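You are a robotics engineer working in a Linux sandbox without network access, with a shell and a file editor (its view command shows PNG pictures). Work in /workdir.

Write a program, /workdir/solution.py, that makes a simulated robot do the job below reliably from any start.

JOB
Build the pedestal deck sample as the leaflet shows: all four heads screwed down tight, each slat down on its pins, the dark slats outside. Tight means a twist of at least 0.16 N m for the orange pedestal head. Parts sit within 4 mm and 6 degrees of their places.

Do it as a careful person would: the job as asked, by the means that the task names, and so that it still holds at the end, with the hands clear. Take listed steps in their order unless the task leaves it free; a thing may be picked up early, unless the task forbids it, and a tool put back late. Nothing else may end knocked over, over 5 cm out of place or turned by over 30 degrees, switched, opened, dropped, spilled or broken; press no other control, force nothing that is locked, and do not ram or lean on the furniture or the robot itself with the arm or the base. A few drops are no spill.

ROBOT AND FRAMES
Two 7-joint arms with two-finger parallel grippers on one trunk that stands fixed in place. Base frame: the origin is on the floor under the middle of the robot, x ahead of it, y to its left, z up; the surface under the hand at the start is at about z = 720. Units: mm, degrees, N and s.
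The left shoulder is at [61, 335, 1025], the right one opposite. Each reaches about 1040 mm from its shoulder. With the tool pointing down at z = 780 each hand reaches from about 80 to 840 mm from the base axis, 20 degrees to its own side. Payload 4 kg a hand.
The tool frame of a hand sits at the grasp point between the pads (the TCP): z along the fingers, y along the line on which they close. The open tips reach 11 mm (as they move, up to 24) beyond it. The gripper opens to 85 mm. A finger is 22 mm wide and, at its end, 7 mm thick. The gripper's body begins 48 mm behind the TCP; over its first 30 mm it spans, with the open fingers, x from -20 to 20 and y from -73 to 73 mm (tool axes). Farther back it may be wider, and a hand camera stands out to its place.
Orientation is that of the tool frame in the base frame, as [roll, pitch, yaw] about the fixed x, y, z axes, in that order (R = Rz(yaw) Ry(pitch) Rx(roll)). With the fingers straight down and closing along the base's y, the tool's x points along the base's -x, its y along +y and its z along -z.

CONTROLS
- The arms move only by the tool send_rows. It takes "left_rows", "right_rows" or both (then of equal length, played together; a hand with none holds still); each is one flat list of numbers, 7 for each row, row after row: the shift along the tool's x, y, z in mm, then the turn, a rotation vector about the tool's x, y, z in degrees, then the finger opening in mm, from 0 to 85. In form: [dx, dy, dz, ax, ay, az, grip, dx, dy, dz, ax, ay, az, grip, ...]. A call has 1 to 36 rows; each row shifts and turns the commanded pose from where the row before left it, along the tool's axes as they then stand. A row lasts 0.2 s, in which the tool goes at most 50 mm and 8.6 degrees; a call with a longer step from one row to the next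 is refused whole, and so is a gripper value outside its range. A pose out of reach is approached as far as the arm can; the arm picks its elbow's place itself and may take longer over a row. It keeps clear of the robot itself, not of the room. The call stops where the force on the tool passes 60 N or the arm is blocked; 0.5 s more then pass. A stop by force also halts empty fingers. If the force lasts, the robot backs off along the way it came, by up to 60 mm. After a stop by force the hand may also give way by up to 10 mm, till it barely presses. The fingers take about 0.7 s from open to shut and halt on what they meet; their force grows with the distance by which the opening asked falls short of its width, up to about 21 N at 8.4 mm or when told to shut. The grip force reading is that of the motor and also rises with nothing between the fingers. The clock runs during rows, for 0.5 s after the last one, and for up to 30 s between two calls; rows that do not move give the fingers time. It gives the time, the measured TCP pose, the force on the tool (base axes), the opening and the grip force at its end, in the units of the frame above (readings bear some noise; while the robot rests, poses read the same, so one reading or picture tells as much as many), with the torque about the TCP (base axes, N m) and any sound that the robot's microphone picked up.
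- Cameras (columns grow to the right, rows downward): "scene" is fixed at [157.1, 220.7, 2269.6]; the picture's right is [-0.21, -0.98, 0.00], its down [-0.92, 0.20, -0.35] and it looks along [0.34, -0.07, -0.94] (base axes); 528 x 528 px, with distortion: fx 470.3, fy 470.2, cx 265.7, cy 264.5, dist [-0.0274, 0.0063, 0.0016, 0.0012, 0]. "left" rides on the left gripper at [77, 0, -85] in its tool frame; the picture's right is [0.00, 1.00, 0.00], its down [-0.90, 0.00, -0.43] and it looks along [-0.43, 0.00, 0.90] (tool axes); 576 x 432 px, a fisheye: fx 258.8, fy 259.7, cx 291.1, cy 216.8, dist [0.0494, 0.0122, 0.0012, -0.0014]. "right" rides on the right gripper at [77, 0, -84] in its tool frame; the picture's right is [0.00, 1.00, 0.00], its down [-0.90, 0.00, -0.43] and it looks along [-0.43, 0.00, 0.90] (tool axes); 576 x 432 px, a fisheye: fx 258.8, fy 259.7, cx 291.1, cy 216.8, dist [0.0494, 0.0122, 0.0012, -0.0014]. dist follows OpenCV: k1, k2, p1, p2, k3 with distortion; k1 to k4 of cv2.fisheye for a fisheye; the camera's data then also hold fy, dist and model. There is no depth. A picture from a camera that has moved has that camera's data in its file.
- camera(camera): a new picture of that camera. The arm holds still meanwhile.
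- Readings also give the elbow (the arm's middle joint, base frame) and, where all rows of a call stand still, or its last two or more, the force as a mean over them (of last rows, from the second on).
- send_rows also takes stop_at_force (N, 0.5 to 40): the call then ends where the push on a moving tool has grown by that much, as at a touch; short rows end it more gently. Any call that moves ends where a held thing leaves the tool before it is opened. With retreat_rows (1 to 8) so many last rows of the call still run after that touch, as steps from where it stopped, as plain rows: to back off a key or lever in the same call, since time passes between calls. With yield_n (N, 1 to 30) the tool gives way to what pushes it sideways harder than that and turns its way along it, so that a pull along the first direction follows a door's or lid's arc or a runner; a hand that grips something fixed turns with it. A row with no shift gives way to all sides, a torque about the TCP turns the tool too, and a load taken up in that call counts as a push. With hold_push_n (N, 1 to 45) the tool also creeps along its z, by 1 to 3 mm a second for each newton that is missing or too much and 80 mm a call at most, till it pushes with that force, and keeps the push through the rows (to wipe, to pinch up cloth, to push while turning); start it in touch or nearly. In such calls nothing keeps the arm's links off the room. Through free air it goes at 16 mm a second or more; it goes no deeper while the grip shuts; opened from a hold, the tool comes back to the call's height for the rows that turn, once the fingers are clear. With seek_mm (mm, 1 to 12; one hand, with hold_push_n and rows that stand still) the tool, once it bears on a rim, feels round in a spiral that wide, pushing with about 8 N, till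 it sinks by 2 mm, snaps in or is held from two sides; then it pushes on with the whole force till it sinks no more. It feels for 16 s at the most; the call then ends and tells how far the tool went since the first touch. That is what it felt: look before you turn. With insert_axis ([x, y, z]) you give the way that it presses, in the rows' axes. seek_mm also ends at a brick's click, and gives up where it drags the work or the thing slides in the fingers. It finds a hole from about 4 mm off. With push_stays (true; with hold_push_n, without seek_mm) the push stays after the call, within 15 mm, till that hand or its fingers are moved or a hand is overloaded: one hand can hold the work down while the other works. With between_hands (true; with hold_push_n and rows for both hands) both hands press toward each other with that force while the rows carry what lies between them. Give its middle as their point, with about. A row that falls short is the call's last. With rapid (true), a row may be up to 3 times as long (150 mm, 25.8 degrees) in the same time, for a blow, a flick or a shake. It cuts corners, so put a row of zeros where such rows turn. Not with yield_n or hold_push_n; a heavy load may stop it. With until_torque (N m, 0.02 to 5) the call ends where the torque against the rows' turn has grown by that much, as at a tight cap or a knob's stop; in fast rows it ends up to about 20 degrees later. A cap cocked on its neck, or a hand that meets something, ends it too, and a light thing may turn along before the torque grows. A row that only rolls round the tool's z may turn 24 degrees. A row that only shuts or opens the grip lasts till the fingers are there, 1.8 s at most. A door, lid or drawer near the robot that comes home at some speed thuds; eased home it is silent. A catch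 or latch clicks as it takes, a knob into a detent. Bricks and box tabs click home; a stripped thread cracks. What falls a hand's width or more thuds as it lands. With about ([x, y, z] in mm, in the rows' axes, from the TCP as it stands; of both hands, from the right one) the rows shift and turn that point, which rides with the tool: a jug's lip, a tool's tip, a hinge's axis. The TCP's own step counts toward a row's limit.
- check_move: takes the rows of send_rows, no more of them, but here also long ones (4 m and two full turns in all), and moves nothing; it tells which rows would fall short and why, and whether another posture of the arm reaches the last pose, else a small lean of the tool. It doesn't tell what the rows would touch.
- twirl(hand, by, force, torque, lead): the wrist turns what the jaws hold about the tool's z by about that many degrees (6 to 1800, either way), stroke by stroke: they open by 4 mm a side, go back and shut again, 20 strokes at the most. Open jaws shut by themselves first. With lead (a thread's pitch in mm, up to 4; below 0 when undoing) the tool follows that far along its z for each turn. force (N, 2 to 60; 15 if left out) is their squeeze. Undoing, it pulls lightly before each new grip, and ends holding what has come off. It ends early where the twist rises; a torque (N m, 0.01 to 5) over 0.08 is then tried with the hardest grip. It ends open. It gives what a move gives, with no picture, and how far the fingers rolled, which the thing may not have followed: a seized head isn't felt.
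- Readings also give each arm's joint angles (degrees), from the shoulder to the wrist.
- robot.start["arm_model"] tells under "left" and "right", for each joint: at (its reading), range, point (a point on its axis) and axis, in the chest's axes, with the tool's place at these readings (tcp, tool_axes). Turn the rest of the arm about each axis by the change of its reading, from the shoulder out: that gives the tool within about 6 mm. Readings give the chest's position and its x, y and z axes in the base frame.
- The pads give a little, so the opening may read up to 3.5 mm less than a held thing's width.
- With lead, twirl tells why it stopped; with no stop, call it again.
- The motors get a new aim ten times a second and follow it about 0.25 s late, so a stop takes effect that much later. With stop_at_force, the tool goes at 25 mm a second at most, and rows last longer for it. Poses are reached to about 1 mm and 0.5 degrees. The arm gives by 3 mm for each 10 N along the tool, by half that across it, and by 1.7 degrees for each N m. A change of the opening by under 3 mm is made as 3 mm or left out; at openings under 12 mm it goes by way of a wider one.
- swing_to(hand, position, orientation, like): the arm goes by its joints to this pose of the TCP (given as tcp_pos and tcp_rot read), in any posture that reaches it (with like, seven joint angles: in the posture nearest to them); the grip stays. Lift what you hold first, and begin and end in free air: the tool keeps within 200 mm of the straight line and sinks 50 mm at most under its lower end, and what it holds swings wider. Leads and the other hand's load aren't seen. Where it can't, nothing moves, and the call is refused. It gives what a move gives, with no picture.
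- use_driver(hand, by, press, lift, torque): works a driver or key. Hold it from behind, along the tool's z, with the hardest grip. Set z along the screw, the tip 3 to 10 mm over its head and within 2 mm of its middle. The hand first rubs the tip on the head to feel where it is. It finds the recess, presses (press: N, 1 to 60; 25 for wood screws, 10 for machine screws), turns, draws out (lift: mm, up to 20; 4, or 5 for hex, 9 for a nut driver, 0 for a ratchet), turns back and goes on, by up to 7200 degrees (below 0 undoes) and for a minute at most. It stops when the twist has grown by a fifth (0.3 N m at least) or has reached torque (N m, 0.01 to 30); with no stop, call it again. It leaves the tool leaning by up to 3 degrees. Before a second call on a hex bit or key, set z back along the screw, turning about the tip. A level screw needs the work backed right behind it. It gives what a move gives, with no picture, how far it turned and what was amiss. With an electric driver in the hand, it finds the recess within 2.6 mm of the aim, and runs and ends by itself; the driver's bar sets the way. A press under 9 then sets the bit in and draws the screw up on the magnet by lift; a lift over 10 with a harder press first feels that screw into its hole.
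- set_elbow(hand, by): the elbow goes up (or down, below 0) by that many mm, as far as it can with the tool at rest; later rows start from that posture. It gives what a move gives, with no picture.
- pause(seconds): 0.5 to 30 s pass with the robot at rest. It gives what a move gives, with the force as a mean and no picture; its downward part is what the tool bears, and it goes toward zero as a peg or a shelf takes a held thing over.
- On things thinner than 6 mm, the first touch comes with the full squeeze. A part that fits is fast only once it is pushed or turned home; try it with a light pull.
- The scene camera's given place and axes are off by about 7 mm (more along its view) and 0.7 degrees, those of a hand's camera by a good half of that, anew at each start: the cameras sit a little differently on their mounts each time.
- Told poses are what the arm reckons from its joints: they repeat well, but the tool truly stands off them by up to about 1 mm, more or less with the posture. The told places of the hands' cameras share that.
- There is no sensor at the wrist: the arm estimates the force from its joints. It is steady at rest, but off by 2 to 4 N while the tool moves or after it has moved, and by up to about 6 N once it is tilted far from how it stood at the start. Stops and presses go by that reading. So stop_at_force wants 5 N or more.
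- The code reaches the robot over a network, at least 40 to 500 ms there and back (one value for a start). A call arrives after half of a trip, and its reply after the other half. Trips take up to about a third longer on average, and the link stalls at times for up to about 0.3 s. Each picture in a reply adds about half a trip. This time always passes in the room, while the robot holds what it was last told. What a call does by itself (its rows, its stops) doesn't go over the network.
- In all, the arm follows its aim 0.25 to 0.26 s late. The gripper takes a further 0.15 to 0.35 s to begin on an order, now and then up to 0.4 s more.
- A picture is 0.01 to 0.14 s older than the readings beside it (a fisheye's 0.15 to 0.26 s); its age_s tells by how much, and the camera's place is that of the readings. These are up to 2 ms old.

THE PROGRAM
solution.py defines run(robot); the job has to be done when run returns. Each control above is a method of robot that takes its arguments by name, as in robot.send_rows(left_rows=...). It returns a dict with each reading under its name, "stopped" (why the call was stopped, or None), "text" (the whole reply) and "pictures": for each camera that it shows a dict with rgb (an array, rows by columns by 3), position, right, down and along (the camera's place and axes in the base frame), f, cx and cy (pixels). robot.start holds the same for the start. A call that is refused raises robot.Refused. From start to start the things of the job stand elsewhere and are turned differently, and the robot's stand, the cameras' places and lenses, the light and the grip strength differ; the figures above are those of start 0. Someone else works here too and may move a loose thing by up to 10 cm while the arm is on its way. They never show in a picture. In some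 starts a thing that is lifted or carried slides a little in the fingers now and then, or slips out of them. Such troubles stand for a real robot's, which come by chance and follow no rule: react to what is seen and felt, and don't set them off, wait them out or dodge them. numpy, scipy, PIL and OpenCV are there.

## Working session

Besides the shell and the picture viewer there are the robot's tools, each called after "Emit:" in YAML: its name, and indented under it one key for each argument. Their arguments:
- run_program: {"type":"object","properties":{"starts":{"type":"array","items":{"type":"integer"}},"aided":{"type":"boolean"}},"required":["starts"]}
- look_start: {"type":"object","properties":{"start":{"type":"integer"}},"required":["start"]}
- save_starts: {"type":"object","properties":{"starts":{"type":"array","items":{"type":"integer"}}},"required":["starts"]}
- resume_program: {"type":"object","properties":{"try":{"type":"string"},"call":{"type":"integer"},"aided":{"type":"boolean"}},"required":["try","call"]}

Start 0 reads:
clock: 0.0
left_tcp_pos: [440.6, 131.1, 1051.3]
left_tcp_rot: [180.0, 0.0, -180.0]
left_wrist_force: [0.0, 0.0, 0.0]
left_torque: [0.0, 0.0, 0.0]
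left_finger_gap: 85.2
left_gripper_force: 0.1
left_joint angles: [6.5, 19.5, -29.7, 84.6, 9.7, 78.5, 143.4]
left_elbow: [197.8, 321.1, 1422.0]
right_tcp_pos: [465.1, -281.4, 1028.7]
right_tcp_rot: [179.9, 0.0, 179.9]
right_wrist_force: [0.0, 0.0, 0.0]
right_torque: [0.0, 0.0, 0.0]
right_finger_gap: 85.2
right_gripper_force: 0.1
right_joint angles: [-41.0, 38.3, -83.7, 90.9, 38.1, 85.4, 135.3]
right_elbow: [245.8, -506.1, 1359.2]
chest position: [0.0, -0.1, 1024.9]
chest axes: [[1.0, -0.0004, 0.0], [0.0004, 1.0, 0.0], [0.0, 0.0, 1.0]]
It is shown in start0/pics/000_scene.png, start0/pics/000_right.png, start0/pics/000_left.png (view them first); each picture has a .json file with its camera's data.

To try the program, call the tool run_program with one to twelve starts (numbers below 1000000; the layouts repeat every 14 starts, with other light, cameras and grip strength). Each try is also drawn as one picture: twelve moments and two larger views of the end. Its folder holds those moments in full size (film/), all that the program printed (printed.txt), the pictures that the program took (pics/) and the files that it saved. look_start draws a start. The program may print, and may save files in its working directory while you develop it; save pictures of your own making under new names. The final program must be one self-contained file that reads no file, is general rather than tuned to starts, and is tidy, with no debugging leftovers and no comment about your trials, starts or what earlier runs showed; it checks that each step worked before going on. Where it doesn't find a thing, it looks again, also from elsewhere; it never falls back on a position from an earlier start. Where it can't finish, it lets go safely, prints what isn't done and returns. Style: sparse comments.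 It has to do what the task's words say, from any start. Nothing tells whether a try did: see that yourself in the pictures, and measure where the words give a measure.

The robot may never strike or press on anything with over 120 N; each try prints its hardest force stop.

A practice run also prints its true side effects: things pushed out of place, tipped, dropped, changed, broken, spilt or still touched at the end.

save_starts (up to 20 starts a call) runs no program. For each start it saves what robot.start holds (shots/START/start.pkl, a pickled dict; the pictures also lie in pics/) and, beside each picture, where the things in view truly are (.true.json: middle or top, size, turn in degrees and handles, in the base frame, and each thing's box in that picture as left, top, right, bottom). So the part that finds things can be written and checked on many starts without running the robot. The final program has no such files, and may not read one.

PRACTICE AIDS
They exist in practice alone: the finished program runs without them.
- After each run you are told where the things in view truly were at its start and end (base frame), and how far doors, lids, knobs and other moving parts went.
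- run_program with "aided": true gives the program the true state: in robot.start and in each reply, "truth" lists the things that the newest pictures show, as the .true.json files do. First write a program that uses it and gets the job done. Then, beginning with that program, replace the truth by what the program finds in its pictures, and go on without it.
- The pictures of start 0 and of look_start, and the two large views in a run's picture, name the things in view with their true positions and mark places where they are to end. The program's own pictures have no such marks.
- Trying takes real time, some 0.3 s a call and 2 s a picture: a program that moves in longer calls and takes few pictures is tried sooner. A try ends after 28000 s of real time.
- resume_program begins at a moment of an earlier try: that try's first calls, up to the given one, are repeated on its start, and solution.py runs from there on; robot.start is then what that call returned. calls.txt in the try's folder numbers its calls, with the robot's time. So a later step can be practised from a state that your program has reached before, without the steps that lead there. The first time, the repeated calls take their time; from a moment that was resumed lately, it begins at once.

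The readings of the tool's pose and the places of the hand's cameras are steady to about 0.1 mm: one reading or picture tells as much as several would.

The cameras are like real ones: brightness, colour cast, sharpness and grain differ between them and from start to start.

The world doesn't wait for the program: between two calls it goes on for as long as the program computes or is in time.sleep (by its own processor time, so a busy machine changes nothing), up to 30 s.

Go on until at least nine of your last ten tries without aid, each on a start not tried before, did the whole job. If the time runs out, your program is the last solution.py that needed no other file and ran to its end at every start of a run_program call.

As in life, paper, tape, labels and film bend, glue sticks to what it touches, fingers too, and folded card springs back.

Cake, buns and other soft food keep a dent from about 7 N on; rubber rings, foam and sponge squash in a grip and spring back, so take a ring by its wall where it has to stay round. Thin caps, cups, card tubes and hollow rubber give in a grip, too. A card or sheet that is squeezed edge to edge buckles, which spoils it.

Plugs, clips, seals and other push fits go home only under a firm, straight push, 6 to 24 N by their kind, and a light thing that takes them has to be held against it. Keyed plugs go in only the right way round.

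```bash
cd /workdir && ls -laR . | head -50 && cat start0/pics/*.json; nproc; python3 -c "import cv2, scipy, numpy; print(cv2.__version__, scipy.__version__, numpy.__version__)"
```

```text
.:
total 16
drwxr-xr-x  4 agent agent 4096 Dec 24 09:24 .
drwxr-xr-x 22 root  root  4096 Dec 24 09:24 ..
drwxr-xr-x  2 agent agent 4096 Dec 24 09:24 pics
drwxr-xr-x  3 agent agent 4096 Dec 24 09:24 start0

./pics:
total 8
drwxr-xr-x 2 agent agent 4096 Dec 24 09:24 .
drwxr-xr-x 4 agent agent 4096 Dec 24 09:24 ..

./start0:
total 12
drwxr-xr-x 3 agent agent 4096 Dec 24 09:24 .
drwxr-xr-x 4 agent agent 4096 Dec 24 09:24 ..
drwxr-xr-x 2 agent agent 4096 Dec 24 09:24 pics

./start0/pics:
total 1100
drwxr-xr-x 2 agent agent   4096 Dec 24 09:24 .
drwxr-xr-x 3 agent agent   4096 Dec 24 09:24 ..
-rw-r--r-- 1 agent agent    270 Jan  1  1970 000_left.json
-rw-r--r-- 1 agent agent 309396 Jan  1  1970 000_left.png
-rw-r--r-- 1 agent agent    269 Jan  1  1970 000_right.json
-rw-r--r-- 1 agent agent 367642 Jan  1  1970 000_right.png
-rw-r--r-- 1 agent agent    273 Jan  1  1970 000_scene.json
-rw-r--r-- 1 agent agent 422431 Jan  1  1970 000_scene.png
{"position": [363.4, 130.3, 1135.6], "right": [-0.0002, 1.0, 0.0015], "down": [0.9025, -0.0005, 0.4307], "along": [0.4307, 0.0014, -0.9025], "f": 258.8, "cx": 291.1, "cy": 216.8, "fy": 259.7, "dist": [0.0494, 0.0122, 0.0012, -0.0014], "model": "fisheye", "age_s": 0.238}{"position": [388.3, -281.7, 1112.9], "right": [0.0008, 1.0, 0.003], "down": [0.9022, -0.0019, 0.4311], "along": [0.4311, 0.0023, -0.9022], "f": 258.8, "cx": 291.1, "cy": 216.8, "fy": 259.7, "dist": [0.0494, 0.0122, 0.0012, -0.0014], "model": "fisheye", "age_s": 0.196}{"position": [157.1, 220.7, 2269.6], "right": [-0.2086, -0.978, 0.0], "down": [-0.9174, 0.1956, -0.3465], "along": [0.3389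, -0.0723, -0.938], "f": 470.3, "cx": 265.7, "cy": 264.5, "fy": 470.2, "dist": [-0.0274, 0.0063, 0.0016, 0.0012, 0], "model": "radial", "age_s": 0.098}2
4.12.0 1.16.1 2.3.5
```

View /workdir/start0/pics/000_scene.png

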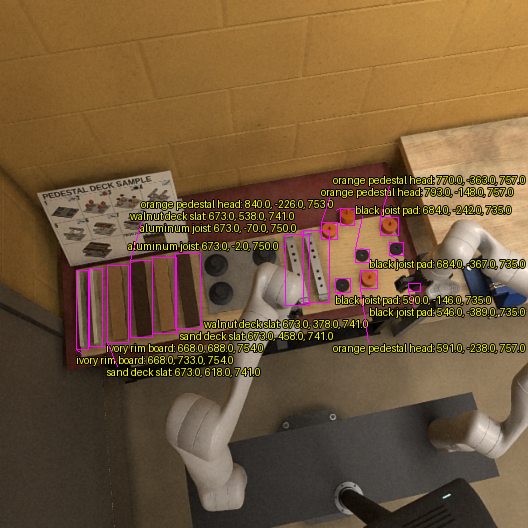

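View /workdir/start0/pics/000_right.png

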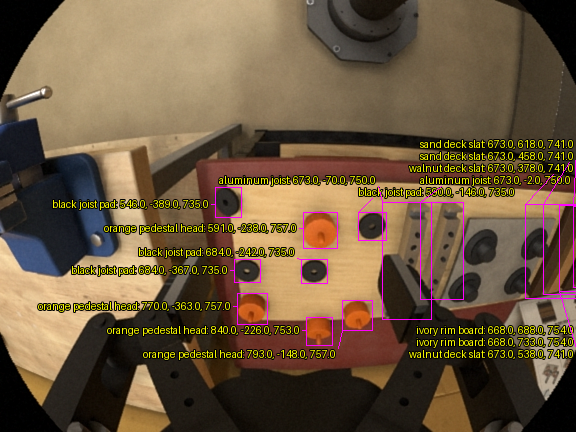

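View /workdir/start0/pics/000_left.png

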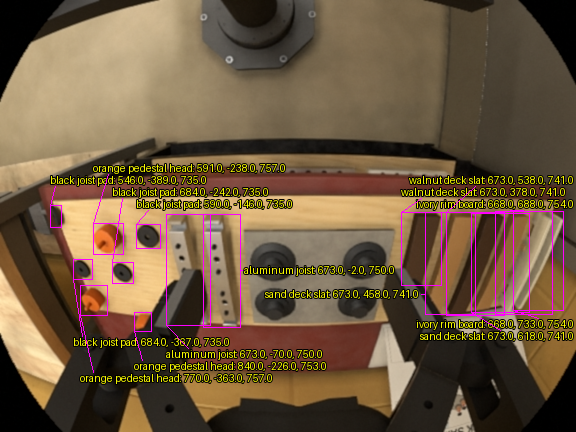

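Emit:
save_starts:
  starts: [0,1,2,3,4,5,6,7,8,9,10,11,12,13]

```text
shots/0: start.pkl, pics/000_scene.true.json, pics/000_right.true.json, pics/000_left.true.json
shots/1: start.pkl, pics/000_scene.true.json, pics/000_right.true.json, pics/000_left.true.json
shots/2: start.pkl, pics/000_scene.true.json, pics/000_right.true.json, pics/000_left.true.json
shots/3: start.pkl, pics/000_scene.true.json, pics/000_right.true.json, pics/000_left.true.json
shots/4: start.pkl, pics/000_scene.true.json, pics/000_right.true.json, pics/000_left.true.json
shots/5: start.pkl, pics/000_scene.true.json, pics/000_right.true.json, pics/000_left.true.json
shots/6: start.pkl, pics/000_scene.true.json, pics/000_right.true.json, pics/000_left.true.json
shots/7: start.pkl, pics/000_scene.true.json, pics/000_right.true.json, pics/000_left.true.json
shots/8: start.pkl, pics/000_scene.true.json, pics/000_right.true.json, pics/000_left.true.json
shots/9: start.pkl, pics/000_scene.true.json, pics/000_right.true.json, pics/000_left.true.json
shots/10: start.pkl, pics/000_scene.true.json, pics/000_right.true.json, pics/000_left.true.json
shots/11: start.pkl, pics/000_scene.true.json, pics/000_right.true.json, pics/000_left.true.json
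shots/12: start.pkl, pics/000_scene.true.json, pics/000_right.true.json, pics/000_left.true.json
shots/13: start.pkl, pics/000_scene.true.json, pics/000_right.true.json, pics/000_left.true.json
```

```bash
cd /workdir && ls -la shots/0 shots/0/pics && cat shots/0/pics/000_scene.true.json && python3 -c "
import pickle
s=pickle.load(open('shots/0/start.pkl','rb'))
for k,v in s.items():
    if k=='pictures':
        for c,p in v.items(): print(c,{a:(b if a!='rgb' else b.shape) for a,b in p.items()})
    else: print(k,v)
"
```

```text
shots/0:
total 2292
drwxr-xr-x  3 agent agent    4096 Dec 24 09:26 .
drwxr-xr-x 16 agent agent    4096 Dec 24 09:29 ..
drwxr-xr-x  2 agent agent    4096 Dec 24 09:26 pics
-rw-r--r--  1 agent agent 2334287 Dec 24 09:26 start.pkl

shots/0/pics:
total 1088
drwxr-xr-x 2 agent agent   4096 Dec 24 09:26 .
drwxr-xr-x 3 agent agent   4096 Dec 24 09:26 ..
-rw-r--r-- 1 agent agent    270 Jan  1  1970 000_left.json
-rw-r--r-- 1 agent agent 294039 Jan  1  1970 000_left.png
-rw-r--r-- 1 agent agent   2797 Jan  1  1970 000_left.true.json
-rw-r--r-- 1 agent agent    269 Jan  1  1970 000_right.json
-rw-r--r-- 1 agent agent 358248 Jan  1  1970 000_right.png
-rw-r--r-- 1 agent agent   2832 Jan  1  1970 000_right.true.json
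-rw-r--r-- 1 agent agent    273 Jan  1  1970 000_scene.json
-rw-r--r-- 1 agent agent 422214 Jan  1  1970 000_scene.png
-rw-r--r-- 1 agent agent   2829 Jan  1  1970 000_scene.true.json
{"time_s": 0.0, "things": [{"name": "black joist pad", "centre": [590.0, -146.0, 735.0], "size": [48.0, 48.0, 8.0], "yaw": -101.0, "tilt": 0, "foot_top_z": [731.0, 739.0], "box": [335, 278, 350, 292]}, {"name": "black joist pad", "centre": [684.0, -367.0, 735.0], "size": [48.0, 48.0, 8.0], "yaw": 20.0, "tilt": 0, "foot_top_z": [731.0, 739.0], "box": [389, 242, 403, 255]}, {"name": "black joist pad", "centre": [684.0, -242.0, 735.0], "size": [48.0, 48.0, 8.0], "yaw": 112.0, "tilt": 0, "foot_top_z": [731.0, 739.0], "box": [355, 249, 369, 262]}, {"name": "black joist pad", "centre": [546.0, -389.0, 735.0], "size": [48.0, 48.0, 8.0], "yaw": 103.0, "tilt": 28, "foot_top_z": [718.0, 751.0], "box": [408, 283, 420, 291]}, {"name": "aluminum joist", "centre": [673.0, -2.0, 750.0], "size": [30.0, 254.0, 38.0], "yaw": -90.0, "tilt": 0, "foot_top_z": [731.0, 769.0], "box": [285, 234, 309, 305]}, {"name": "ivory rim board", "centre": [668.0, 688.0, 754.0], "size": [260.0, 12.0, 47.0], "yaw": 0.0, "tilt": 0, "foot_top_z": [731.0, 778.0], "box": [89, 268, 102, 346]}, {"name": "aluminum joist", "centre": [673.0, -70.0, 750.0], "size": [30.0, 254.0, 38.0], "yaw": -90.0, "tilt": 0, "foot_top_z": [731.0, 769.0], "box": [303, 230, 329, 302]}, {"name": "ivory rim board", "centre": [668.0, 733.0, 754.0], "size": [260.0, 12.0, 47.0], "yaw": 0.0, "tilt": 0, "foot_top_z": [731.0, 778.0], "box": [76, 270, 88, 349]}, {"name": "walnut deck slat", "centre": [673.0, 378.0, 741.0], "size": [260.0, 48.0, 20.0], "yaw": 0.0, "tilt": 0, "foot_top_z": [731.0, 751.0], "box": [175, 253, 200, 328]}, {"name": "sand deck slat", "centre":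 [673.0, 458.0, 741.0], "size": [260.0, 48.0, 20.0], "yaw": 0.0, "tilt": 0, "foot_top_z": [731.0, 751.0], "box": [152, 257, 176, 333]}, {"name": "sand deck slat", "centre": [673.0, 618.0, 741.0], "size": [260.0, 48.0, 20.0], "yaw": 0.0, "tilt": 0, "foot_top_z": [731.0, 751.0], "box": [107, 265, 128, 342]}, {"name": "walnut deck slat", "centre": [673.0, 538.0, 741.0], "size": [260.0, 48.0, 20.0], "yaw": 0.0, "tilt": 0, "foot_top_z": [731.0, 751.0], "box": [130, 260, 152, 337]}, {"name": "orange pedestal head", "centre": [840.0, -226.0, 753.0], "size": [54.0, 54.0, 52.0], "yaw": -180.0, "tilt": 17, "foot_top_z": [720.0, 786.0], "box": [340, 208, 354, 225]}, {"name": "orange pedestal head", "centre": [591.0, -238.0, 757.0], "size": [54.0, 54.0, 52.0], "yaw": -159.0, "tilt": 0, "foot_top_z": [731.0, 783.0], "box": [360, 270, 377, 288]}, {"name": "orange pedestal head", "centre": [793.0, -148.0, 757.0], "size": [54.0, 54.0, 52.0], "yaw": 145.0, "tilt": 0, "foot_top_z": [731.0, 783.0], "box": [321, 222, 337, 239]}, {"name": "orange pedestal head", "centre": [770.0, -363.0, 757.0], "size": [54.0, 54.0, 52.0], "yaw": -47.0, "tilt": 0, "foot_top_z": [731.0, 783.0], "box": [380, 217, 398, 235]}]}stopped None
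text clock: 0.0
left_tcp_pos: [440.6, 131.1, 1051.3]
left_tcp_rot: [180.0, 0.0, -180.0]
left_wrist_force: [0.0, 0.0, 0.0]
left_torque: [0.0, 0.0, 0.0]
left_finger_gap: 85.2
left_gripper_force: 0.1
left_joint angles: [6.5, 19.5, -29.7, 84.6, 9.7, 78.5, 143.4]
left_elbow: [197.8, 321.1, 1422.0]
right_tcp_pos: [465.1, -281.4, 1028.7]
right_tcp_rot: [179.9, 0.0, 179.9]
right_wrist_force: [0.0, 0.0, 0.0]
right_torque: [0.0, 0.0, 0.0]
right_finger_gap: 85.2
right_gripper_force: 0.1
right_joint angles: [-41.0, 38.3, -83.7, 90.9, 38.1, 85.4, 135.3]
right_elbow: [245.8, -506.1, 1359.2]
chest position: [0.0, -0.1, 1024.9]
chest axes: [[1.0, -0.0004, 0.0], [0.0004, 1.0, 0.0], [0.0, 0.0, 1.0]]
clock 0.0
left_tcp_pos [440.6, 131.1, 1051.3]
left_tcp_rot [180.0, 0.0, -180.0]
left_wrist_force [0.0, 0.0, 0.0]
left_torque [0.0, 0.0, 0.0]
left_finger_gap 85.2
left_gripper_force 0.1
left_joint angles [6.5, 19.5, -29.7, 84.6, 9.7, 78.5, 143.4]
left_elbow [197.8, 321.1, 1422.0]
right_tcp_pos [465.1, -281.4, 1028.7]
right_tcp_rot [179.9, 0.0, 179.9]
right_wrist_force [0.0, 0.0, 0.0]
right_torque [0.0, 0.0, 0.0]
right_finger_gap 85.2
right_gripper_force 0.1
right_joint angles [-41.0, 38.3, -83.7, 90.9, 38.1, 85.4, 135.3]
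right_elbow [245.8, -506.1, 1359.2]
chest position [0.0, -0.1, 1024.9]
chest axes [[1.0, -0.0004, 0.0], [0.0004, 1.0, 0.0], [0.0, 0.0, 1.0]]
scene {'position': array([ 157.1,  220.7, 2269.6]), 'right': array([-0.2086, -0.978 ,  0.    ]), 'down': array([-0.9174,  0.1956, -0.3465]), 'along': array([ 0.3389, -0.0723, -0.938 ]), 'f': 470.3, 'cx': 265.7, 'cy': 264.5, 'fy': 470.2, 'dist': array([-0.0274,  0.0063,  0.0016,  0.0012,  0.    ]), 'model': 'radial', 'age_s': 0.098, 'rgb': (528, 528, 3)}
right {'position': array([ 388.3, -281.7, 1112.9]), 'right': array([8.e-04, 1.e+00, 3.e-03]), 'down': array([ 0.9022, -0.0019,  0.4311]), 'along': array([ 0.4311,  0.0023, -0.9022]), 'f': 258.8, 'cx': 291.1, 'cy': 216.8, 'fy': 259.7, 'dist': array([ 0.0494,  0.0122,  0.0012, -0.0014]), 'model': 'fisheye', 'age_s': 0.196, 'rgb': (432, 576, 3)}
left {'position': array([ 363.4,  130.3, 1135.6]), 'right': array([-2.0e-04,  1.0e+00,  1.5e-03]), 'down': array([ 9.025e-01, -5.000e-04,  4.307e-01]), 'along': array([ 0.4307,  0.0014, -0.9025]), 'f': 258.8, 'cx': 291.1, 'cy': 216.8, 'fy': 259.7, 'dist': array([ 0.0494,  0.0122,  0.0012, -0.0014]), 'model': 'fisheye', 'age_s': 0.238, 'rgb': (432, 576, 3)}
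arm_model {'left': {'at': [6.45, 19.51, -29.66, 84.58, 9.7, 78.48, 143.37], 'range': [[-175.0, 175.0], [-126.0, 126.0], [-175.0, 175.0], [2.0, 145.0], [-175.0, 175.0], [-117.0, 117.0], [-175.0, 175.0]], 'point': [[60.0, 330.0, -128.4], [60.6, 335.3, 0.0], [131.1, 333.8, 198.3], [197.4, 320.7, 397.6], [357.7, 193.7, 357.0], [440.9, 131.6, 335.9], [440.7, 131.4, 168.4]], 'axis': [[0.0, 0.0, -1.0], [0.1124, 0.9937, 0.0], [0.3319, -0.0375, 0.9426], [0.5612, 0.811, -0.1653], [0.7862, -0.5848, -0.1999], [0.5968, 0.8024, -0.0002], [-0.0004, 0.0, -1.0]], 'slides': [False, False, False, False, False, False, False], 'tcp': [440.6, 131.4, 26.4], 'tool_axes': [[-1.0, 0.0001, 0.0004], [0.0001, 1.0, 0.0], [-0.0004, 0.0, -1.0]]}, 'right': {'at': [-40.96, 38.26, -83.72, 90.86, 38.09, 85.37, 135.31], 'range': [[-175.0, 175.0], [-126.0, 126.0], [-175.0, 175.0], [2.0, 145.0], [-175.0, 175.0], [-117.0, 117.0], [-175.0, 175.0]], 'point': [[60.0, -330.0, -128.4], [56.5, -334.1, 0.0], [150.7, -424.3, 165.2], [245.8, -505.9, 334.3], [390.3, -356.1, 321.7], [465.3, -281.8, 313.2], [465.3, -281.4, 145.8]], 'axis': [[0.0, 0.0, 1.0], [0.6555, 0.7552, 0.0], [-0.4677, 0.4059, -0.7852], [-0.5178, 0.5942, 0.6155], [-0.7093, -0.7004, 0.0795], [-0.7026, 0.7116, 0.0007], [-0.0004, -0.0014, 1.0]], 'slides': [False, False, False, False, False, False, False], 'tcp': [465.3, -281.2, 3.7], 'tool_axes': [[-1.0, 0.001, -0.0004], [0.001, 1.0, 0.0014], [0.0004, 0.0014, -1.0]]}}
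```

```bash
cd /workdir && python3 -c "
import json,pickle
import numpy as np
from PIL import Image
for s in range(14):
    print('---',s)
    st=pickle.load(open(f'shots/{s}/start.pkl','rb'))
    print(st['left_tcp_pos'],st['left_tcp_rot'],st['right_tcp_pos'],st['right_tcp_rot'],st['chest position'],st['pictures']['scene']['position'])
    th={}
    for c in ['scene','left','right']:
        for t in json.load(open(f'shots/{s}/pics/000_{c}.true.json'))['things']:
            th[(t['name'],tuple(t['centre']))]=t
    for k in sorted(th):
        t=th[k]; print('  ',t['name'],t['centre'],t['size'],t['yaw'],t['tilt'],t['foot_top_z'], {a:b for a,b in t.items() if a not in ('name','centre','size','yaw','tilt','foot_top_z','box')})
for g in range(4):
    im=Image.new('RGB',(1584,1584))
    for i in range(4):
        s=g*4+i
        if s<14: im.paste(Image.open(f'shots/{s}/pics/000_scene.png').resize((792,792),Image.LANCZOS),((i%2)*792,(i//2)*792))
    im.save(f'pics/sc{g}.png')
"
```

```text
--- 0
[440.6, 131.1, 1051.3] [180.0, 0.0, -180.0] [465.1, -281.4, 1028.7] [179.9, 0.0, 179.9] [0.0, -0.1, 1024.9] [ 157.1  220.7 2269.6]
   aluminum joist [673.0, -70.0, 750.0] [30.0, 254.0, 38.0] -90.0 0 [731.0, 769.0] {}
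   aluminum joist [673.0, -2.0, 750.0] [30.0, 254.0, 38.0] -90.0 0 [731.0, 769.0] {}
   black joist pad [546.0, -389.0, 735.0] [48.0, 48.0, 8.0] 103.0 28 [718.0, 751.0] {}
   black joist pad [590.0, -146.0, 735.0] [48.0, 48.0, 8.0] -101.0 0 [731.0, 739.0] {}
   black joist pad [684.0, -367.0, 735.0] [48.0, 48.0, 8.0] 20.0 0 [731.0, 739.0] {}
   black joist pad [684.0, -242.0, 735.0] [48.0, 48.0, 8.0] 112.0 0 [731.0, 739.0] {}
   ivory rim board [668.0, 688.0, 754.0] [260.0, 12.0, 47.0] 0.0 0 [731.0, 778.0] {}
   ivory rim board [668.0, 733.0, 754.0] [260.0, 12.0, 47.0] 0.0 0 [731.0, 778.0] {}
   orange pedestal head [591.0, -238.0, 757.0] [54.0, 54.0, 52.0] -159.0 0 [731.0, 783.0] {}
   orange pedestal head [770.0, -363.0, 757.0] [54.0, 54.0, 52.0] -47.0 0 [731.0, 783.0] {}
   orange pedestal head [793.0, -148.0, 757.0] [54.0, 54.0, 52.0] 145.0 0 [731.0, 783.0] {}
   orange pedestal head [840.0, -226.0, 753.0] [54.0, 54.0, 52.0] -180.0 17 [720.0, 786.0] {}
   sand deck slat [673.0, 458.0, 741.0] [260.0, 48.0, 20.0] 0.0 0 [731.0, 751.0] {}
   sand deck slat [673.0, 618.0, 741.0] [260.0, 48.0, 20.0] 0.0 0 [731.0, 751.0] {}
   walnut deck slat [673.0, 378.0, 741.0] [260.0, 48.0, 20.0] 0.0 0 [731.0, 751.0] {}
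   walnut deck slat [673.0, 538.0, 741.0] [260.0, 48.0, 20.0] 0.0 0 [731.0, 751.0] {}
--- 1
[423.0, 180.8, 1071.5] [180.0, 0.1, 180.0] [495.1, -224.5, 1042.4] [179.9, 0.1, 180.0] [-0.1, 0.2, 1024.5] [  90.4 -734.5 1265.8]
   aluminum joist [723.0, -70.0, 750.0] [30.0, 254.0, 38.0] -90.0 0 [731.0, 769.0] {}
   aluminum joist [739.0, -18.0, 750.0] [30.0, 254.0, 38.0] -92.0 0 [731.0, 769.0] {}
   black joist pad [590.0, -384.0, 735.0] [48.0, 48.0, 8.0] 66.0 0 [731.0, 739.0] {}
   black joist pad [728.0, -315.0, 735.0] [48.0, 48.0, 8.0] 145.0 0 [731.0, 739.0] {}
   black joist pad [770.0, -396.0, 732.0] [48.0, 48.0, 8.0] 159.0 20 [717.0, 747.0] {}
   black joist pad [831.0, -278.0, 735.0] [48.0, 48.0, 8.0] -157.0 0 [731.0, 739.0] {}
   ivory rim board [718.0, 688.0, 754.0] [260.0, 12.0, 47.0] 0.0 0 [731.0, 778.0] {}
   ivory rim board [718.0, 733.0, 754.0] [260.0, 12.0, 47.0] 0.0 0 [731.0, 778.0] {}
   orange pedestal head [549.0, 8.0, 754.0] [54.0, 54.0, 52.0] -51.0 20 [716.0, 791.0] {}
   orange pedestal head [552.0, 100.0, 755.0] [54.0, 54.0, 52.0] 175.0 23 [719.0, 790.0] {}
   orange pedestal head [583.0, -177.0, 757.0] [54.0, 54.0, 52.0] 158.0 0 [731.0, 783.0] {}
   orange pedestal head [678.0, -208.0, 757.0] [54.0, 54.0, 52.0] 5.0 0 [731.0, 783.0] {}
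   sand deck slat [723.0, 458.0, 741.0] [260.0, 48.0, 20.0] 0.0 0 [731.0, 751.0] {}
   sand deck slat [723.0, 618.0, 741.0] [260.0, 48.0, 20.0] 0.0 0 [731.0, 751.0] {}
   walnut deck slat [676.0, 386.0, 741.0] [260.0, 48.0, 20.0] 0.0 0 [731.0, 751.0] {}
   walnut deck slat [723.0, 538.0, 741.0] [260.0, 48.0, 20.0] 0.0 0 [731.0, 751.0] {}
--- 2
[448.9, 99.1, 1039.5] [179.9, -0.1, 179.9] [503.2, -204.6, 989.3] [-180.0, 0.0, 180.0] [-0.1, 0.2, 1024.8] [-391.9 -815.8 1356.8]
   aluminum joist [673.0, -70.0, 750.0] [30.0, 254.0, 38.0] -90.0 0 [731.0, 769.0] {}
   aluminum joist [673.0, -2.0, 750.0] [30.0, 254.0, 38.0] -90.0 0 [731.0, 769.0] {}
   black joist pad [576.0, -379.0, 735.0] [48.0, 48.0, 8.0] -5.0 0 [731.0, 739.0] {}
   black joist pad [667.0, -177.0, 735.0] [48.0, 48.0, 8.0] -139.0 0 [731.0, 739.0] {}
   black joist pad [795.0, -166.0, 735.0] [48.0, 48.0, 8.0] 42.0 0 [731.0, 739.0] {}
   black joist pad [807.0, -260.0, 735.0] [48.0, 48.0, 8.0] -48.0 0 [731.0, 739.0] {}
   ivory rim board [668.0, 688.0, 754.0] [260.0, 12.0, 47.0] 0.0 0 [731.0, 778.0] {}
   ivory rim board [668.0, 733.0, 754.0] [260.0, 12.0, 47.0] 0.0 0 [731.0, 778.0] {}
   orange pedestal head [518.0, -162.0, 757.0] [54.0, 54.0, 52.0] -8.0 0 [731.0, 783.0] {}
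   orange pedestal head [526.0, -266.0, 757.0] [54.0, 54.0, 52.0] -174.0 0 [731.0, 783.0] {}
   orange pedestal head [654.0, -260.0, 757.0] [54.0, 54.0, 52.0] 78.0 0 [731.0, 783.0] {}
   orange pedestal head [745.0, -381.0, 757.0] [54.0, 54.0, 52.0] 22.0 0 [731.0, 783.0] {}
   sand deck slat [673.0, 458.0, 741.0] [260.0, 48.0, 20.0] 0.0 0 [731.0, 751.0] {}
   sand deck slat [673.0, 618.0, 741.0] [260.0, 48.0, 20.0] 0.0 0 [731.0, 751.0] {}
   walnut deck slat [673.0, 378.0, 741.0] [260.0, 48.0, 20.0] 0.0 0 [731.0, 751.0] {}
   walnut deck slat [673.0, 538.0, 741.0] [260.0, 48.0, 20.0] 0.0 0 [731.0, 751.0] {}
--- 3
[512.4, 180.3, 1042.7] [179.9, 0.0, -180.0] [541.8, -315.7, 996.7] [-180.0, 0.0, 180.0] [0.1, -0.1, 1025.0] [   5.1 -697.8 1174.1]
   aluminum joist [637.0, -6.0, 750.0] [30.0, 254.0, 38.0] 98.0 0 [731.0, 769.0] {}
   aluminum joist [673.0, -70.0, 750.0] [30.0, 254.0, 38.0] -90.0 0 [731.0, 769.0] {}
   black joist pad [641.0, -379.0, 735.0] [48.0, 48.0, 8.0] 25.0 0 [731.0, 739.0] {}
   black joist pad [738.0, -323.0, 735.0] [48.0, 48.0, 8.0] -162.0 0 [731.0, 739.0] {}
   black joist pad [805.0, -160.0, 735.0] [48.0, 48.0, 8.0] 149.0 0 [731.0, 739.0] {}
   black joist pad [816.0, -274.0, 735.0] [48.0, 48.0, 8.0] -9.0 0 [731.0, 739.0] {}
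   ivory rim board [668.0, 688.0, 754.0] [260.0, 12.0, 47.0] 0.0 0 [731.0, 778.0] {}
   ivory rim board [668.0, 733.0, 754.0] [260.0, 12.0, 47.0] 0.0 0 [731.0, 778.0] {}
   orange pedestal head [550.0, -355.0, 757.0] [54.0, 54.0, 52.0] -60.0 0 [731.0, 783.0] {}
   orange pedestal head [575.0, -133.0, 757.0] [54.0, 54.0, 52.0] -113.0 0 [731.0, 783.0] {}
   orange pedestal head [589.0, -235.0, 757.0] [54.0, 54.0, 52.0] -127.0 0 [731.0, 783.0] {}
   orange pedestal head [685.0, -239.0, 757.0] [54.0, 54.0, 52.0] 129.0 0 [731.0, 783.0] {}
   sand deck slat [673.0, 458.0, 741.0] [260.0, 48.0, 20.0] 0.0 0 [731.0, 751.0] {}
   sand deck slat [673.0, 618.0, 741.0] [260.0, 48.0, 20.0] 0.0 0 [731.0, 751.0] {}
   walnut deck slat [673.0, 378.0, 741.0] [260.0, 48.0, 20.0] 0.0 0 [731.0, 751.0] {}
   walnut deck slat [673.0, 538.0, 741.0] [260.0, 48.0, 20.0] 0.0 0 [731.0, 751.0] {}
--- 4
[521.6, 153.4, 1002.0] [-180.0, 0.1, -180.0] [461.9, -286.9, 1039.6] [179.8, 0.1, 179.9] [0.0, 0.1, 1024.8] [-364.9 -776.3 1335.5]
   aluminum joist [542.0, 144.0, 750.0] [30.0, 254.0, 38.0] -178.0 0 [731.0, 769.0] {}
   aluminum joist [703.0, -5.0, 750.0] [30.0, 254.0, 38.0] -100.0 0 [731.0, 769.0] {}
   black joist pad [546.0, -142.0, 735.0] [48.0, 48.0, 8.0] -51.0 0 [731.0, 739.0] {}
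   black joist pad [561.0, -364.0, 735.0] [48.0, 48.0, 8.0] -180.0 0 [731.0, 739.0] {}
   black joist pad [689.0, -234.0, 735.0] [48.0, 48.0, 8.0] 126.0 0 [731.0, 739.0] {}
   black joist pad [827.0, -232.0, 733.0] [48.0, 48.0, 8.0] -24.0 24 [717.0, 750.0] {}
   ivory rim board [668.0, 688.0, 754.0] [260.0, 12.0, 47.0] 0.0 0 [731.0, 778.0] {}
   ivory rim board [668.0, 733.0, 754.0] [260.0, 12.0, 47.0] 0.0 0 [731.0, 778.0] {}
   orange pedestal head [669.0, -133.0, 757.0] [54.0, 54.0, 52.0] -163.0 0 [731.0, 783.0] {}
   orange pedestal head [691.0, -367.0, 757.0] [54.0, 54.0, 52.0] 3.0 0 [731.0, 783.0] {}
   orange pedestal head [768.0, -373.0, 757.0] [54.0, 54.0, 52.0] -2.0 0 [731.0, 783.0] {}
   orange pedestal head [842.0, -153.0, 752.0] [54.0, 54.0, 52.0] -80.0 16 [719.0, 786.0] {}
   sand deck slat [673.0, 458.0, 741.0] [260.0, 48.0, 20.0] 0.0 0 [731.0, 751.0] {}
   sand deck slat [673.0, 618.0, 741.0] [260.0, 48.0, 20.0] 0.0 0 [731.0, 751.0] {}
   walnut deck slat [673.0, 378.0, 741.0] [260.0, 48.0, 20.0] 0.0 0 [731.0, 751.0] {}
   walnut deck slat [673.0, 538.0, 741.0] [260.0, 48.0, 20.0] 0.0 0 [731.0, 751.0] {}
--- 5
[527.3, 131.6, 1013.7] [-180.0, 0.0, 180.0] [546.5, -308.6, 979.9] [-179.9, 0.1, 180.0] [0.1, -0.2, 1024.7] [ 175.4  285.1 2268.3]
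   aluminum joist [673.0, -70.0, 750.0] [30.0, 254.0, 38.0] -90.0 0 [731.0, 769.0] {}
   aluminum joist [724.0, -2.0, 750.0] [30.0, 254.0, 38.0] 89.0 0 [731.0, 769.0] {}
   black joist pad [529.0, -293.0, 735.0] [48.0, 48.0, 8.0] 171.0 0 [731.0, 739.0] {}
   black joist pad [551.0, -185.0, 735.0] [48.0, 48.0, 8.0] -158.0 0 [731.0, 739.0] {}
   black joist pad [646.0, -370.0, 735.0] [48.0, 48.0, 8.0] -177.0 0 [731.0, 739.0] {}
   black joist pad [736.0, -247.0, 735.0] [48.0, 48.0, 8.0] -91.0 0 [731.0, 739.0] {}
   ivory rim board [668.0, 688.0, 754.0] [260.0, 12.0, 47.0] 0.0 0 [731.0, 778.0] {}
   ivory rim board [668.0, 733.0, 754.0] [260.0, 12.0, 47.0] 0.0 0 [731.0, 778.0] {}
   orange pedestal head [668.0, -242.0, 757.0] [54.0, 54.0, 52.0] 180.0 0 [731.0, 783.0] {}
   orange pedestal head [692.0, -151.0, 757.0] [54.0, 54.0, 52.0] -162.0 0 [731.0, 783.0] {}
   orange pedestal head [747.0, -366.0, 757.0] [54.0, 54.0, 52.0] 109.0 0 [731.0, 783.0] {}
   orange pedestal head [841.0, -250.0, 753.0] [54.0, 54.0, 52.0] 14.0 17 [718.0, 787.0] {}
   sand deck slat [673.0, 458.0, 741.0] [260.0, 48.0, 20.0] 0.0 0 [731.0, 751.0] {}
   sand deck slat [673.0, 618.0, 741.0] [260.0, 48.0, 20.0] 0.0 0 [731.0, 751.0] {}
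   walnut deck slat [622.0, 373.0, 741.0] [260.0, 48.0, 20.0] -172.0 0 [731.0, 751.0] {}
   walnut deck slat [673.0, 538.0, 741.0] [260.0, 48.0, 20.0] 0.0 0 [731.0, 751.0] {}
--- 6
[507.4, 193.9, 1016.0] [180.0, 0.0, 180.0] [486.4, -242.2, 1015.1] [180.0, 0.1, 180.0] [0.0, 0.1, 1024.9] [ -601.6 -1081.8  1606.6]
   aluminum joist [673.0, -70.0, 750.0] [30.0, 254.0, 38.0] -90.0 0 [731.0, 769.0] {}
   aluminum joist [673.0, -2.0, 750.0] [30.0, 254.0, 38.0] -90.0 0 [731.0, 769.0] {}
   black joist pad [577.0, -365.0, 735.0] [48.0, 48.0, 8.0] -99.0 0 [731.0, 739.0] {}
   black joist pad [675.0, -226.0, 735.0] [48.0, 48.0, 8.0] 180.0 0 [731.0, 739.0] {}
   black joist pad [686.0, -396.0, 732.0] [48.0, 48.0, 8.0] 16.0 20 [718.0, 746.0] {}
   black joist pad [825.0, -153.0, 734.0] [48.0, 48.0, 8.0] 117.0 26 [716.0, 752.0] {}
   ivory rim board [668.0, 688.0, 754.0] [260.0, 12.0, 47.0] 0.0 0 [731.0, 778.0] {}
   ivory rim board [668.0, 733.0, 754.0] [260.0, 12.0, 47.0] 0.0 0 [731.0, 778.0] {}
   orange pedestal head [516.0, -142.0, 757.0] [54.0, 54.0, 52.0] -50.0 0 [731.0, 783.0] {}
   orange pedestal head [559.0, -233.0, 757.0] [54.0, 54.0, 52.0] 142.0 0 [731.0, 783.0] {}
   orange pedestal head [679.0, -152.0, 757.0] [54.0, 54.0, 52.0] -106.0 0 [731.0, 783.0] {}
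   orange pedestal head [771.0, -350.0, 757.0] [54.0, 54.0, 52.0] -48.0 0 [731.0, 783.0] {}
   sand deck slat [673.0, 458.0, 741.0] [260.0, 48.0, 20.0] 0.0 0 [731.0, 751.0] {}
   sand deck slat [673.0, 618.0, 741.0] [260.0, 48.0, 20.0] 0.0 0 [731.0, 751.0] {}
   walnut deck slat [673.0, 378.0, 741.0] [260.0, 48.0, 20.0] 0.0 0 [731.0, 751.0] {}
   walnut deck slat [673.0, 538.0, 741.0] [260.0, 48.0, 20.0] 0.0 0 [731.0, 751.0] {}
--- 7
[528.7, 127.6, 1030.6] [179.9, -0.1, -180.0] [455.7, -296.3, 1062.7] [-180.0, 0.0, 179.9] [0.1, 0.2, 1025.0] [ 291.8  168.6 1952. ]
   aluminum joist [673.0, -70.0, 750.0] [30.0, 254.0, 38.0] -90.0 0 [731.0, 769.0] {}
   aluminum joist [673.0, -2.0, 750.0] [30.0, 254.0, 38.0] -90.0 0 [731.0, 769.0] {}
   black joist pad [558.0, -306.0, 735.0] [48.0, 48.0, 8.0] 177.0 0 [731.0, 739.0] {}
   black joist pad [572.0, -378.0, 735.0] [48.0, 48.0, 8.0] -145.0 0 [731.0, 739.0] {}
   black joist pad [661.0, -350.0, 735.0] [48.0, 48.0, 8.0] -39.0 0 [731.0, 739.0] {}
   black joist pad [774.0, -169.0, 735.0] [48.0, 48.0, 8.0] -47.0 0 [731.0, 739.0] {}
   ivory rim board [668.0, 688.0, 754.0] [260.0, 12.0, 47.0] 0.0 0 [731.0, 778.0] {}
   ivory rim board [668.0, 733.0, 754.0] [260.0, 12.0, 47.0] 0.0 0 [731.0, 778.0] {}
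   orange pedestal head [580.0, -142.0, 757.0] [54.0, 54.0, 52.0] -60.0 0 [731.0, 783.0] {}
   orange pedestal head [668.0, -152.0, 757.0] [54.0, 54.0, 52.0] 180.0 0 [731.0, 783.0] {}
   orange pedestal head [744.0, -354.0, 757.0] [54.0, 54.0, 52.0] -152.0 0 [731.0, 783.0] {}
   orange pedestal head [776.0, -244.0, 757.0] [54.0, 54.0, 52.0] 86.0 0 [731.0, 783.0] {}
   sand deck slat [673.0, 458.0, 741.0] [260.0, 48.0, 20.0] 0.0 0 [731.0, 751.0] {}
   sand deck slat [673.0, 618.0, 741.0] [260.0, 48.0, 20.0] 0.0 0 [731.0, 751.0] {}
   walnut deck slat [673.0, 378.0, 741.0] [260.0, 48.0, 20.0] 0.0 0 [731.0, 751.0] {}
   walnut deck slat [673.0, 538.0, 741.0] [260.0, 48.0, 20.0] 0.0 0 [731.0, 751.0] {}
--- 8
[514.8, 174.0, 1043.8] [-179.9, 0.0, 179.9] [489.2, -237.8, 1057.8] [179.9, 0.0, 179.9] [-0.1, 0.1, 1024.8] [  17.6 -744.7 1135.5]
   aluminum joist [673.0, -70.0, 750.0] [30.0, 254.0, 38.0] -90.0 0 [731.0, 769.0] {}
   aluminum joist [673.0, -2.0, 750.0] [30.0, 254.0, 38.0] -90.0 0 [731.0, 769.0] {}
   black joist pad [673.0, -376.0, 735.0] [48.0, 48.0, 8.0] -34.0 0 [731.0, 739.0] {}
   black joist pad [763.0, -152.0, 735.0] [48.0, 48.0, 8.0] -90.0 0 [731.0, 739.0] {}
   black joist pad [793.0, -223.0, 735.0] [48.0, 48.0, 8.0] -152.0 0 [731.0, 739.0] {}
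   black joist pad [815.0, -319.0, 735.0] [48.0, 48.0, 8.0] 177.0 0 [731.0, 739.0] {}
   ivory rim board [668.0, 688.0, 754.0] [260.0, 12.0, 47.0] 0.0 0 [731.0, 778.0] {}
   ivory rim board [668.0, 733.0, 754.0] [260.0, 12.0, 47.0] 0.0 0 [731.0, 778.0] {}
   orange pedestal head [520.0, -343.0, 757.0] [54.0, 54.0, 52.0] -176.0 0 [731.0, 783.0] {}
   orange pedestal head [536.0, -140.0, 757.0] [54.0, 54.0, 52.0] -84.0 0 [731.0, 783.0] {}
   orange pedestal head [662.0, -132.0, 757.0] [54.0, 54.0, 52.0] 102.0 0 [731.0, 783.0] {}
   orange pedestal head [667.0, -214.0, 757.0] [54.0, 54.0, 52.0] -171.0 0 [731.0, 783.0] {}
   sand deck slat [673.0, 458.0, 741.0] [260.0, 48.0, 20.0] 0.0 0 [731.0, 751.0] {}
   sand deck slat [673.0, 618.0, 741.0] [260.0, 48.0, 20.0] 0.0 0 [731.0, 751.0] {}
   walnut deck slat [673.0, 378.0, 741.0] [260.0, 48.0, 20.0] 0.0 0 [731.0, 751.0] {}
   walnut deck slat [673.0, 538.0, 741.0] [260.0, 48.0, 20.0] 0.0 0 [731.0, 751.0] {}
--- 9
[507.5, 194.0, 989.9] [-180.0, 0.0, -180.0] [474.8, -265.3, 1043.9] [-180.0, 0.1, 179.9] [0.1, 0.1, 1024.7] [   2.1 -703.1 1108.1]
   aluminum joist [673.0, -70.0, 750.0] [30.0, 254.0, 38.0] -90.0 0 [731.0, 769.0] {}
   aluminum joist [817.0, 9.0, 750.0] [30.0, 254.0, 38.0] -91.0 0 [731.0, 769.0] {}
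   black joist pad [520.0, -321.0, 735.0] [48.0, 48.0, 8.0] 143.0 0 [731.0, 739.0] {}
   black joist pad [645.0, -391.0, 734.0] [48.0, 48.0, 8.0] -168.0 26 [718.0, 750.0] {}
   black joist pad [652.0, -321.0, 735.0] [48.0, 48.0, 8.0] -175.0 0 [731.0, 739.0] {}
   black joist pad [804.0, -159.0, 735.0] [48.0, 48.0, 8.0] 82.0 0 [731.0, 739.0] {}
   ivory rim board [668.0, 688.0, 754.0] [260.0, 12.0, 47.0] 0.0 0 [731.0, 778.0] {}
   ivory rim board [668.0, 733.0, 754.0] [260.0, 12.0, 47.0] 0.0 0 [731.0, 778.0] {}
   orange pedestal head [573.0, -242.0, 757.0] [54.0, 54.0, 52.0] 180.0 0 [731.0, 783.0] {}
   orange pedestal head [583.0, -142.0, 757.0] [54.0, 54.0, 52.0] 41.0 0 [731.0, 783.0] {}
   orange pedestal head [713.0, -186.0, 757.0] [54.0, 54.0, 52.0] -115.0 0 [731.0, 783.0] {}
   orange pedestal head [767.0, -329.0, 757.0] [54.0, 54.0, 52.0] 10.0 0 [731.0, 783.0] {}
   sand deck slat [673.0, 458.0, 741.0] [260.0, 48.0, 20.0] 0.0 0 [731.0, 751.0] {}
   sand deck slat [673.0, 618.0, 741.0] [260.0, 48.0, 20.0] 0.0 0 [731.0, 751.0] {}
   walnut deck slat [673.0, 378.0, 741.0] [260.0, 48.0, 20.0] 0.0 0 [731.0, 751.0] {}
   walnut deck slat [673.0, 538.0, 741.0] [260.0, 48.0, 20.0] 0.0 0 [731.0, 751.0] {}
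--- 10
[528.7, 126.9, 1008.9] [-180.0, 0.1, 179.9] [480.0, -255.2, 1052.8] [-180.0, 0.1, 179.9] [-0.2, -0.1, 1024.9] [ 163.4  327.2 1896.6]
   aluminum joist [673.0, -70.0, 750.0] [30.0, 254.0, 38.0] -90.0 0 [731.0, 769.0] {}
   aluminum joist [673.0, -2.0, 750.0] [30.0, 254.0, 38.0] -90.0 0 [731.0, 769.0] {}
   black joist pad [539.0, -266.0, 735.0] [48.0, 48.0, 8.0] 177.0 0 [731.0, 739.0] {}
   black joist pad [690.0, -366.0, 735.0] [48.0, 48.0, 8.0] -61.0 0 [731.0, 739.0] {}
   black joist pad [780.0, -332.0, 735.0] [48.0, 48.0, 8.0] 111.0 0 [731.0, 739.0] {}
   black joist pad [825.0, -227.0, 735.0] [48.0, 48.0, 8.0] -112.0 27 [716.0, 753.0] {}
   ivory rim board [668.0, 688.0, 754.0] [260.0, 12.0, 47.0] 0.0 0 [731.0, 778.0] {}
   ivory rim board [668.0, 733.0, 754.0] [260.0, 12.0, 47.0] 0.0 0 [731.0, 778.0] {}
   orange pedestal head [517.0, -182.0, 757.0] [54.0, 54.0, 52.0] 69.0 0 [731.0, 783.0] {}
   orange pedestal head [579.0, -363.0, 757.0] [54.0, 54.0, 52.0] 155.0 0 [731.0, 783.0] {}
   orange pedestal head [694.0, -144.0, 757.0] [54.0, 54.0, 52.0] 15.0 0 [731.0, 783.0] {}
   orange pedestal head [785.0, -127.0, 757.0] [54.0, 54.0, 52.0] -93.0 0 [731.0, 783.0] {}
   sand deck slat [624.0, 471.0, 741.0] [260.0, 48.0, 20.0] -2.0 0 [731.0, 751.0] {}
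   sand deck slat [673.0, 618.0, 741.0] [260.0, 48.0, 20.0] 0.0 0 [731.0, 751.0] {}
   walnut deck slat [673.0, 378.0, 741.0] [260.0, 48.0, 20.0] 0.0 0 [731.0, 751.0] {}
   walnut deck slat [673.0, 538.0, 741.0] [260.0, 48.0, 20.0] 0.0 0 [731.0, 751.0] {}
--- 11
[449.2, 99.8, 1059.9] [180.0, 0.0, 179.9] [450.3, -304.5, 1054.1] [-180.0, 0.0, 179.9] [-0.0, 0.1, 1024.6] [  31.4  140.4 2245.4]
   aluminum joist [673.0, -70.0, 750.0] [30.0, 254.0, 38.0] -90.0 0 [731.0, 769.0] {}
   aluminum joist [673.0, -2.0, 750.0] [30.0, 254.0, 38.0] -90.0 0 [731.0, 769.0] {}
   black joist pad [526.0, -381.0, 735.0] [48.0, 48.0, 8.0] 179.0 0 [731.0, 739.0] {}
   black joist pad [681.0, -395.0, 732.0] [48.0, 48.0, 8.0] -119.0 21 [717.0, 748.0] {}
   black joist pad [763.0, -152.0, 735.0] [48.0, 48.0, 8.0] -90.0 0 [731.0, 739.0] {}
   black joist pad [809.0, -223.0, 735.0] [48.0, 48.0, 8.0] 65.0 0 [731.0, 739.0] {}
   ivory rim board [668.0, 688.0, 754.0] [260.0, 12.0, 47.0] 0.0 0 [731.0, 778.0] {}
   ivory rim board [668.0, 733.0, 754.0] [260.0, 12.0, 47.0] 0.0 0 [731.0, 778.0] {}
   orange pedestal head [532.0, -137.0, 757.0] [54.0, 54.0, 52.0] -47.0 0 [731.0, 783.0] {}
   orange pedestal head [647.0, -278.0, 757.0] [54.0, 54.0, 52.0] 11.0 0 [731.0, 783.0] {}
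   orange pedestal head [657.0, -169.0, 757.0] [54.0, 54.0, 52.0] -90.0 0 [731.0, 783.0] {}
   orange pedestal head [786.0, -349.0, 757.0] [54.0, 54.0, 52.0] 149.0 0 [731.0, 783.0] {}
   sand deck slat [673.0, 458.0, 741.0] [260.0, 48.0, 20.0] 0.0 0 [731.0, 751.0] {}
   sand deck slat [673.0, 618.0, 741.0] [260.0, 48.0, 20.0] 0.0 0 [731.0, 751.0] {}
   walnut deck slat [639.0, 539.0, 741.0] [260.0, 48.0, 20.0] -178.0 0 [731.0, 751.0] {}
   walnut deck slat [673.0, 378.0, 741.0] [260.0, 48.0, 20.0] 0.0 0 [731.0, 751.0] {}
--- 12
[438.4, 135.3, 1071.7] [-180.0, 0.0, 179.9] [412.7, -202.7, 1075.3] [180.0, 0.0, 180.0] [-0.0, 0.0, 1024.9] [ 141.1  701.5 1674.4]
   aluminum joist [673.0, -70.0, 750.0] [30.0, 254.0, 38.0] -90.0 0 [731.0, 769.0] {}
   aluminum joist [833.0, -12.0, 749.0] [30.0, 254.0, 38.0] -92.0 5 [720.0, 779.0] {}
   black joist pad [554.0, -331.0, 735.0] [48.0, 48.0, 8.0] -19.0 0 [731.0, 739.0] {}
   black joist pad [699.0, -373.0, 735.0] [48.0, 48.0, 8.0] -75.0 0 [731.0, 739.0] {}
   black joist pad [789.0, -336.0, 735.0] [48.0, 48.0, 8.0] 128.0 0 [731.0, 739.0] {}
   black joist pad [830.0, -187.0, 732.0] [48.0, 48.0, 8.0] -165.0 22 [718.0, 747.0] {}
   ivory rim board [668.0, 688.0, 754.0] [260.0, 12.0, 47.0] 0.0 0 [731.0, 778.0] {}
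   ivory rim board [668.0, 733.0, 754.0] [260.0, 12.0, 47.0] 0.0 0 [731.0, 778.0] {}
   orange pedestal head [556.0, -242.0, 757.0] [54.0, 54.0, 52.0] 24.0 0 [731.0, 783.0] {}
   orange pedestal head [573.0, -152.0, 757.0] [54.0, 54.0, 52.0] 180.0 0 [731.0, 783.0] {}
   orange pedestal head [668.0, -242.0, 757.0] [54.0, 54.0, 52.0] 180.0 0 [731.0, 783.0] {}
   orange pedestal head [716.0, -140.0, 757.0] [54.0, 54.0, 52.0] -179.0 0 [731.0, 783.0] {}
   sand deck slat [673.0, 458.0, 741.0] [260.0, 48.0, 20.0] 0.0 0 [731.0, 751.0] {}
   sand deck slat [673.0, 618.0, 741.0] [260.0, 48.0, 20.0] 0.0 0 [731.0, 751.0] {}
   walnut deck slat [673.0, 378.0, 741.0] [260.0, 48.0, 20.0] 0.0 0 [731.0, 751.0] {}
   walnut deck slat [673.0, 538.0, 741.0] [260.0, 48.0, 20.0] 0.0 0 [731.0, 751.0] {}
--- 13
[526.3, 134.6, 1025.6] [-180.0, 0.0, -180.0] [519.8, -296.1, 1014.5] [180.0, 0.0, -180.0] [-0.2, 0.1, 1024.7] [ -28.1 -756.9 1096.5]
   aluminum joist [683.0, -66.0, 750.0] [30.0, 254.0, 38.0] 89.0 0 [731.0, 769.0] {}
   aluminum joist [720.0, 2.0, 750.0] [30.0, 254.0, 38.0] 92.0 0 [731.0, 769.0] {}
   black joist pad [518.0, -155.0, 735.0] [48.0, 48.0, 8.0] -89.0 0 [731.0, 739.0] {}
   black joist pad [548.0, -318.0, 735.0] [48.0, 48.0, 8.0] 41.0 0 [731.0, 739.0] {}
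   black joist pad [757.0, -391.0, 734.0] [48.0, 48.0, 8.0] -111.0 25 [717.0, 750.0] {}
   black joist pad [829.0, -270.0, 733.0] [48.0, 48.0, 8.0] 16.0 23 [718.0, 748.0] {}
   ivory rim board [668.0, 688.0, 754.0] [260.0, 12.0, 47.0] 0.0 0 [731.0, 778.0] {}
   ivory rim board [668.0, 733.0, 754.0] [260.0, 12.0, 47.0] 0.0 0 [731.0, 778.0] {}
   orange pedestal head [525.0, 61.0, 757.0] [54.0, 54.0, 52.0] -67.0 0 [731.0, 783.0] {}
   orange pedestal head [527.0, -227.0, 757.0] [54.0, 54.0, 52.0] 108.0 0 [731.0, 783.0] {}
   orange pedestal head [553.0, -406.0, 752.0] [54.0, 54.0, 52.0] -66.0 16 [718.0, 787.0] {}
   orange pedestal head [700.0, -229.0, 757.0] [54.0, 54.0, 52.0] -34.0 0 [731.0, 783.0] {}
   sand deck slat [673.0, 458.0, 741.0] [260.0, 48.0, 20.0] 0.0 0 [731.0, 751.0] {}
   sand deck slat [673.0, 618.0, 741.0] [260.0, 48.0, 20.0] 0.0 0 [731.0, 751.0] {}
   walnut deck slat [526.0, 262.0, 741.0] [260.0, 48.0, 20.0] 86.0 0 [731.0, 751.0] {}
   walnut deck slat [673.0, 538.0, 741.0] [260.0, 48.0, 20.0] 0.0 0 [731.0, 751.0] {}
```

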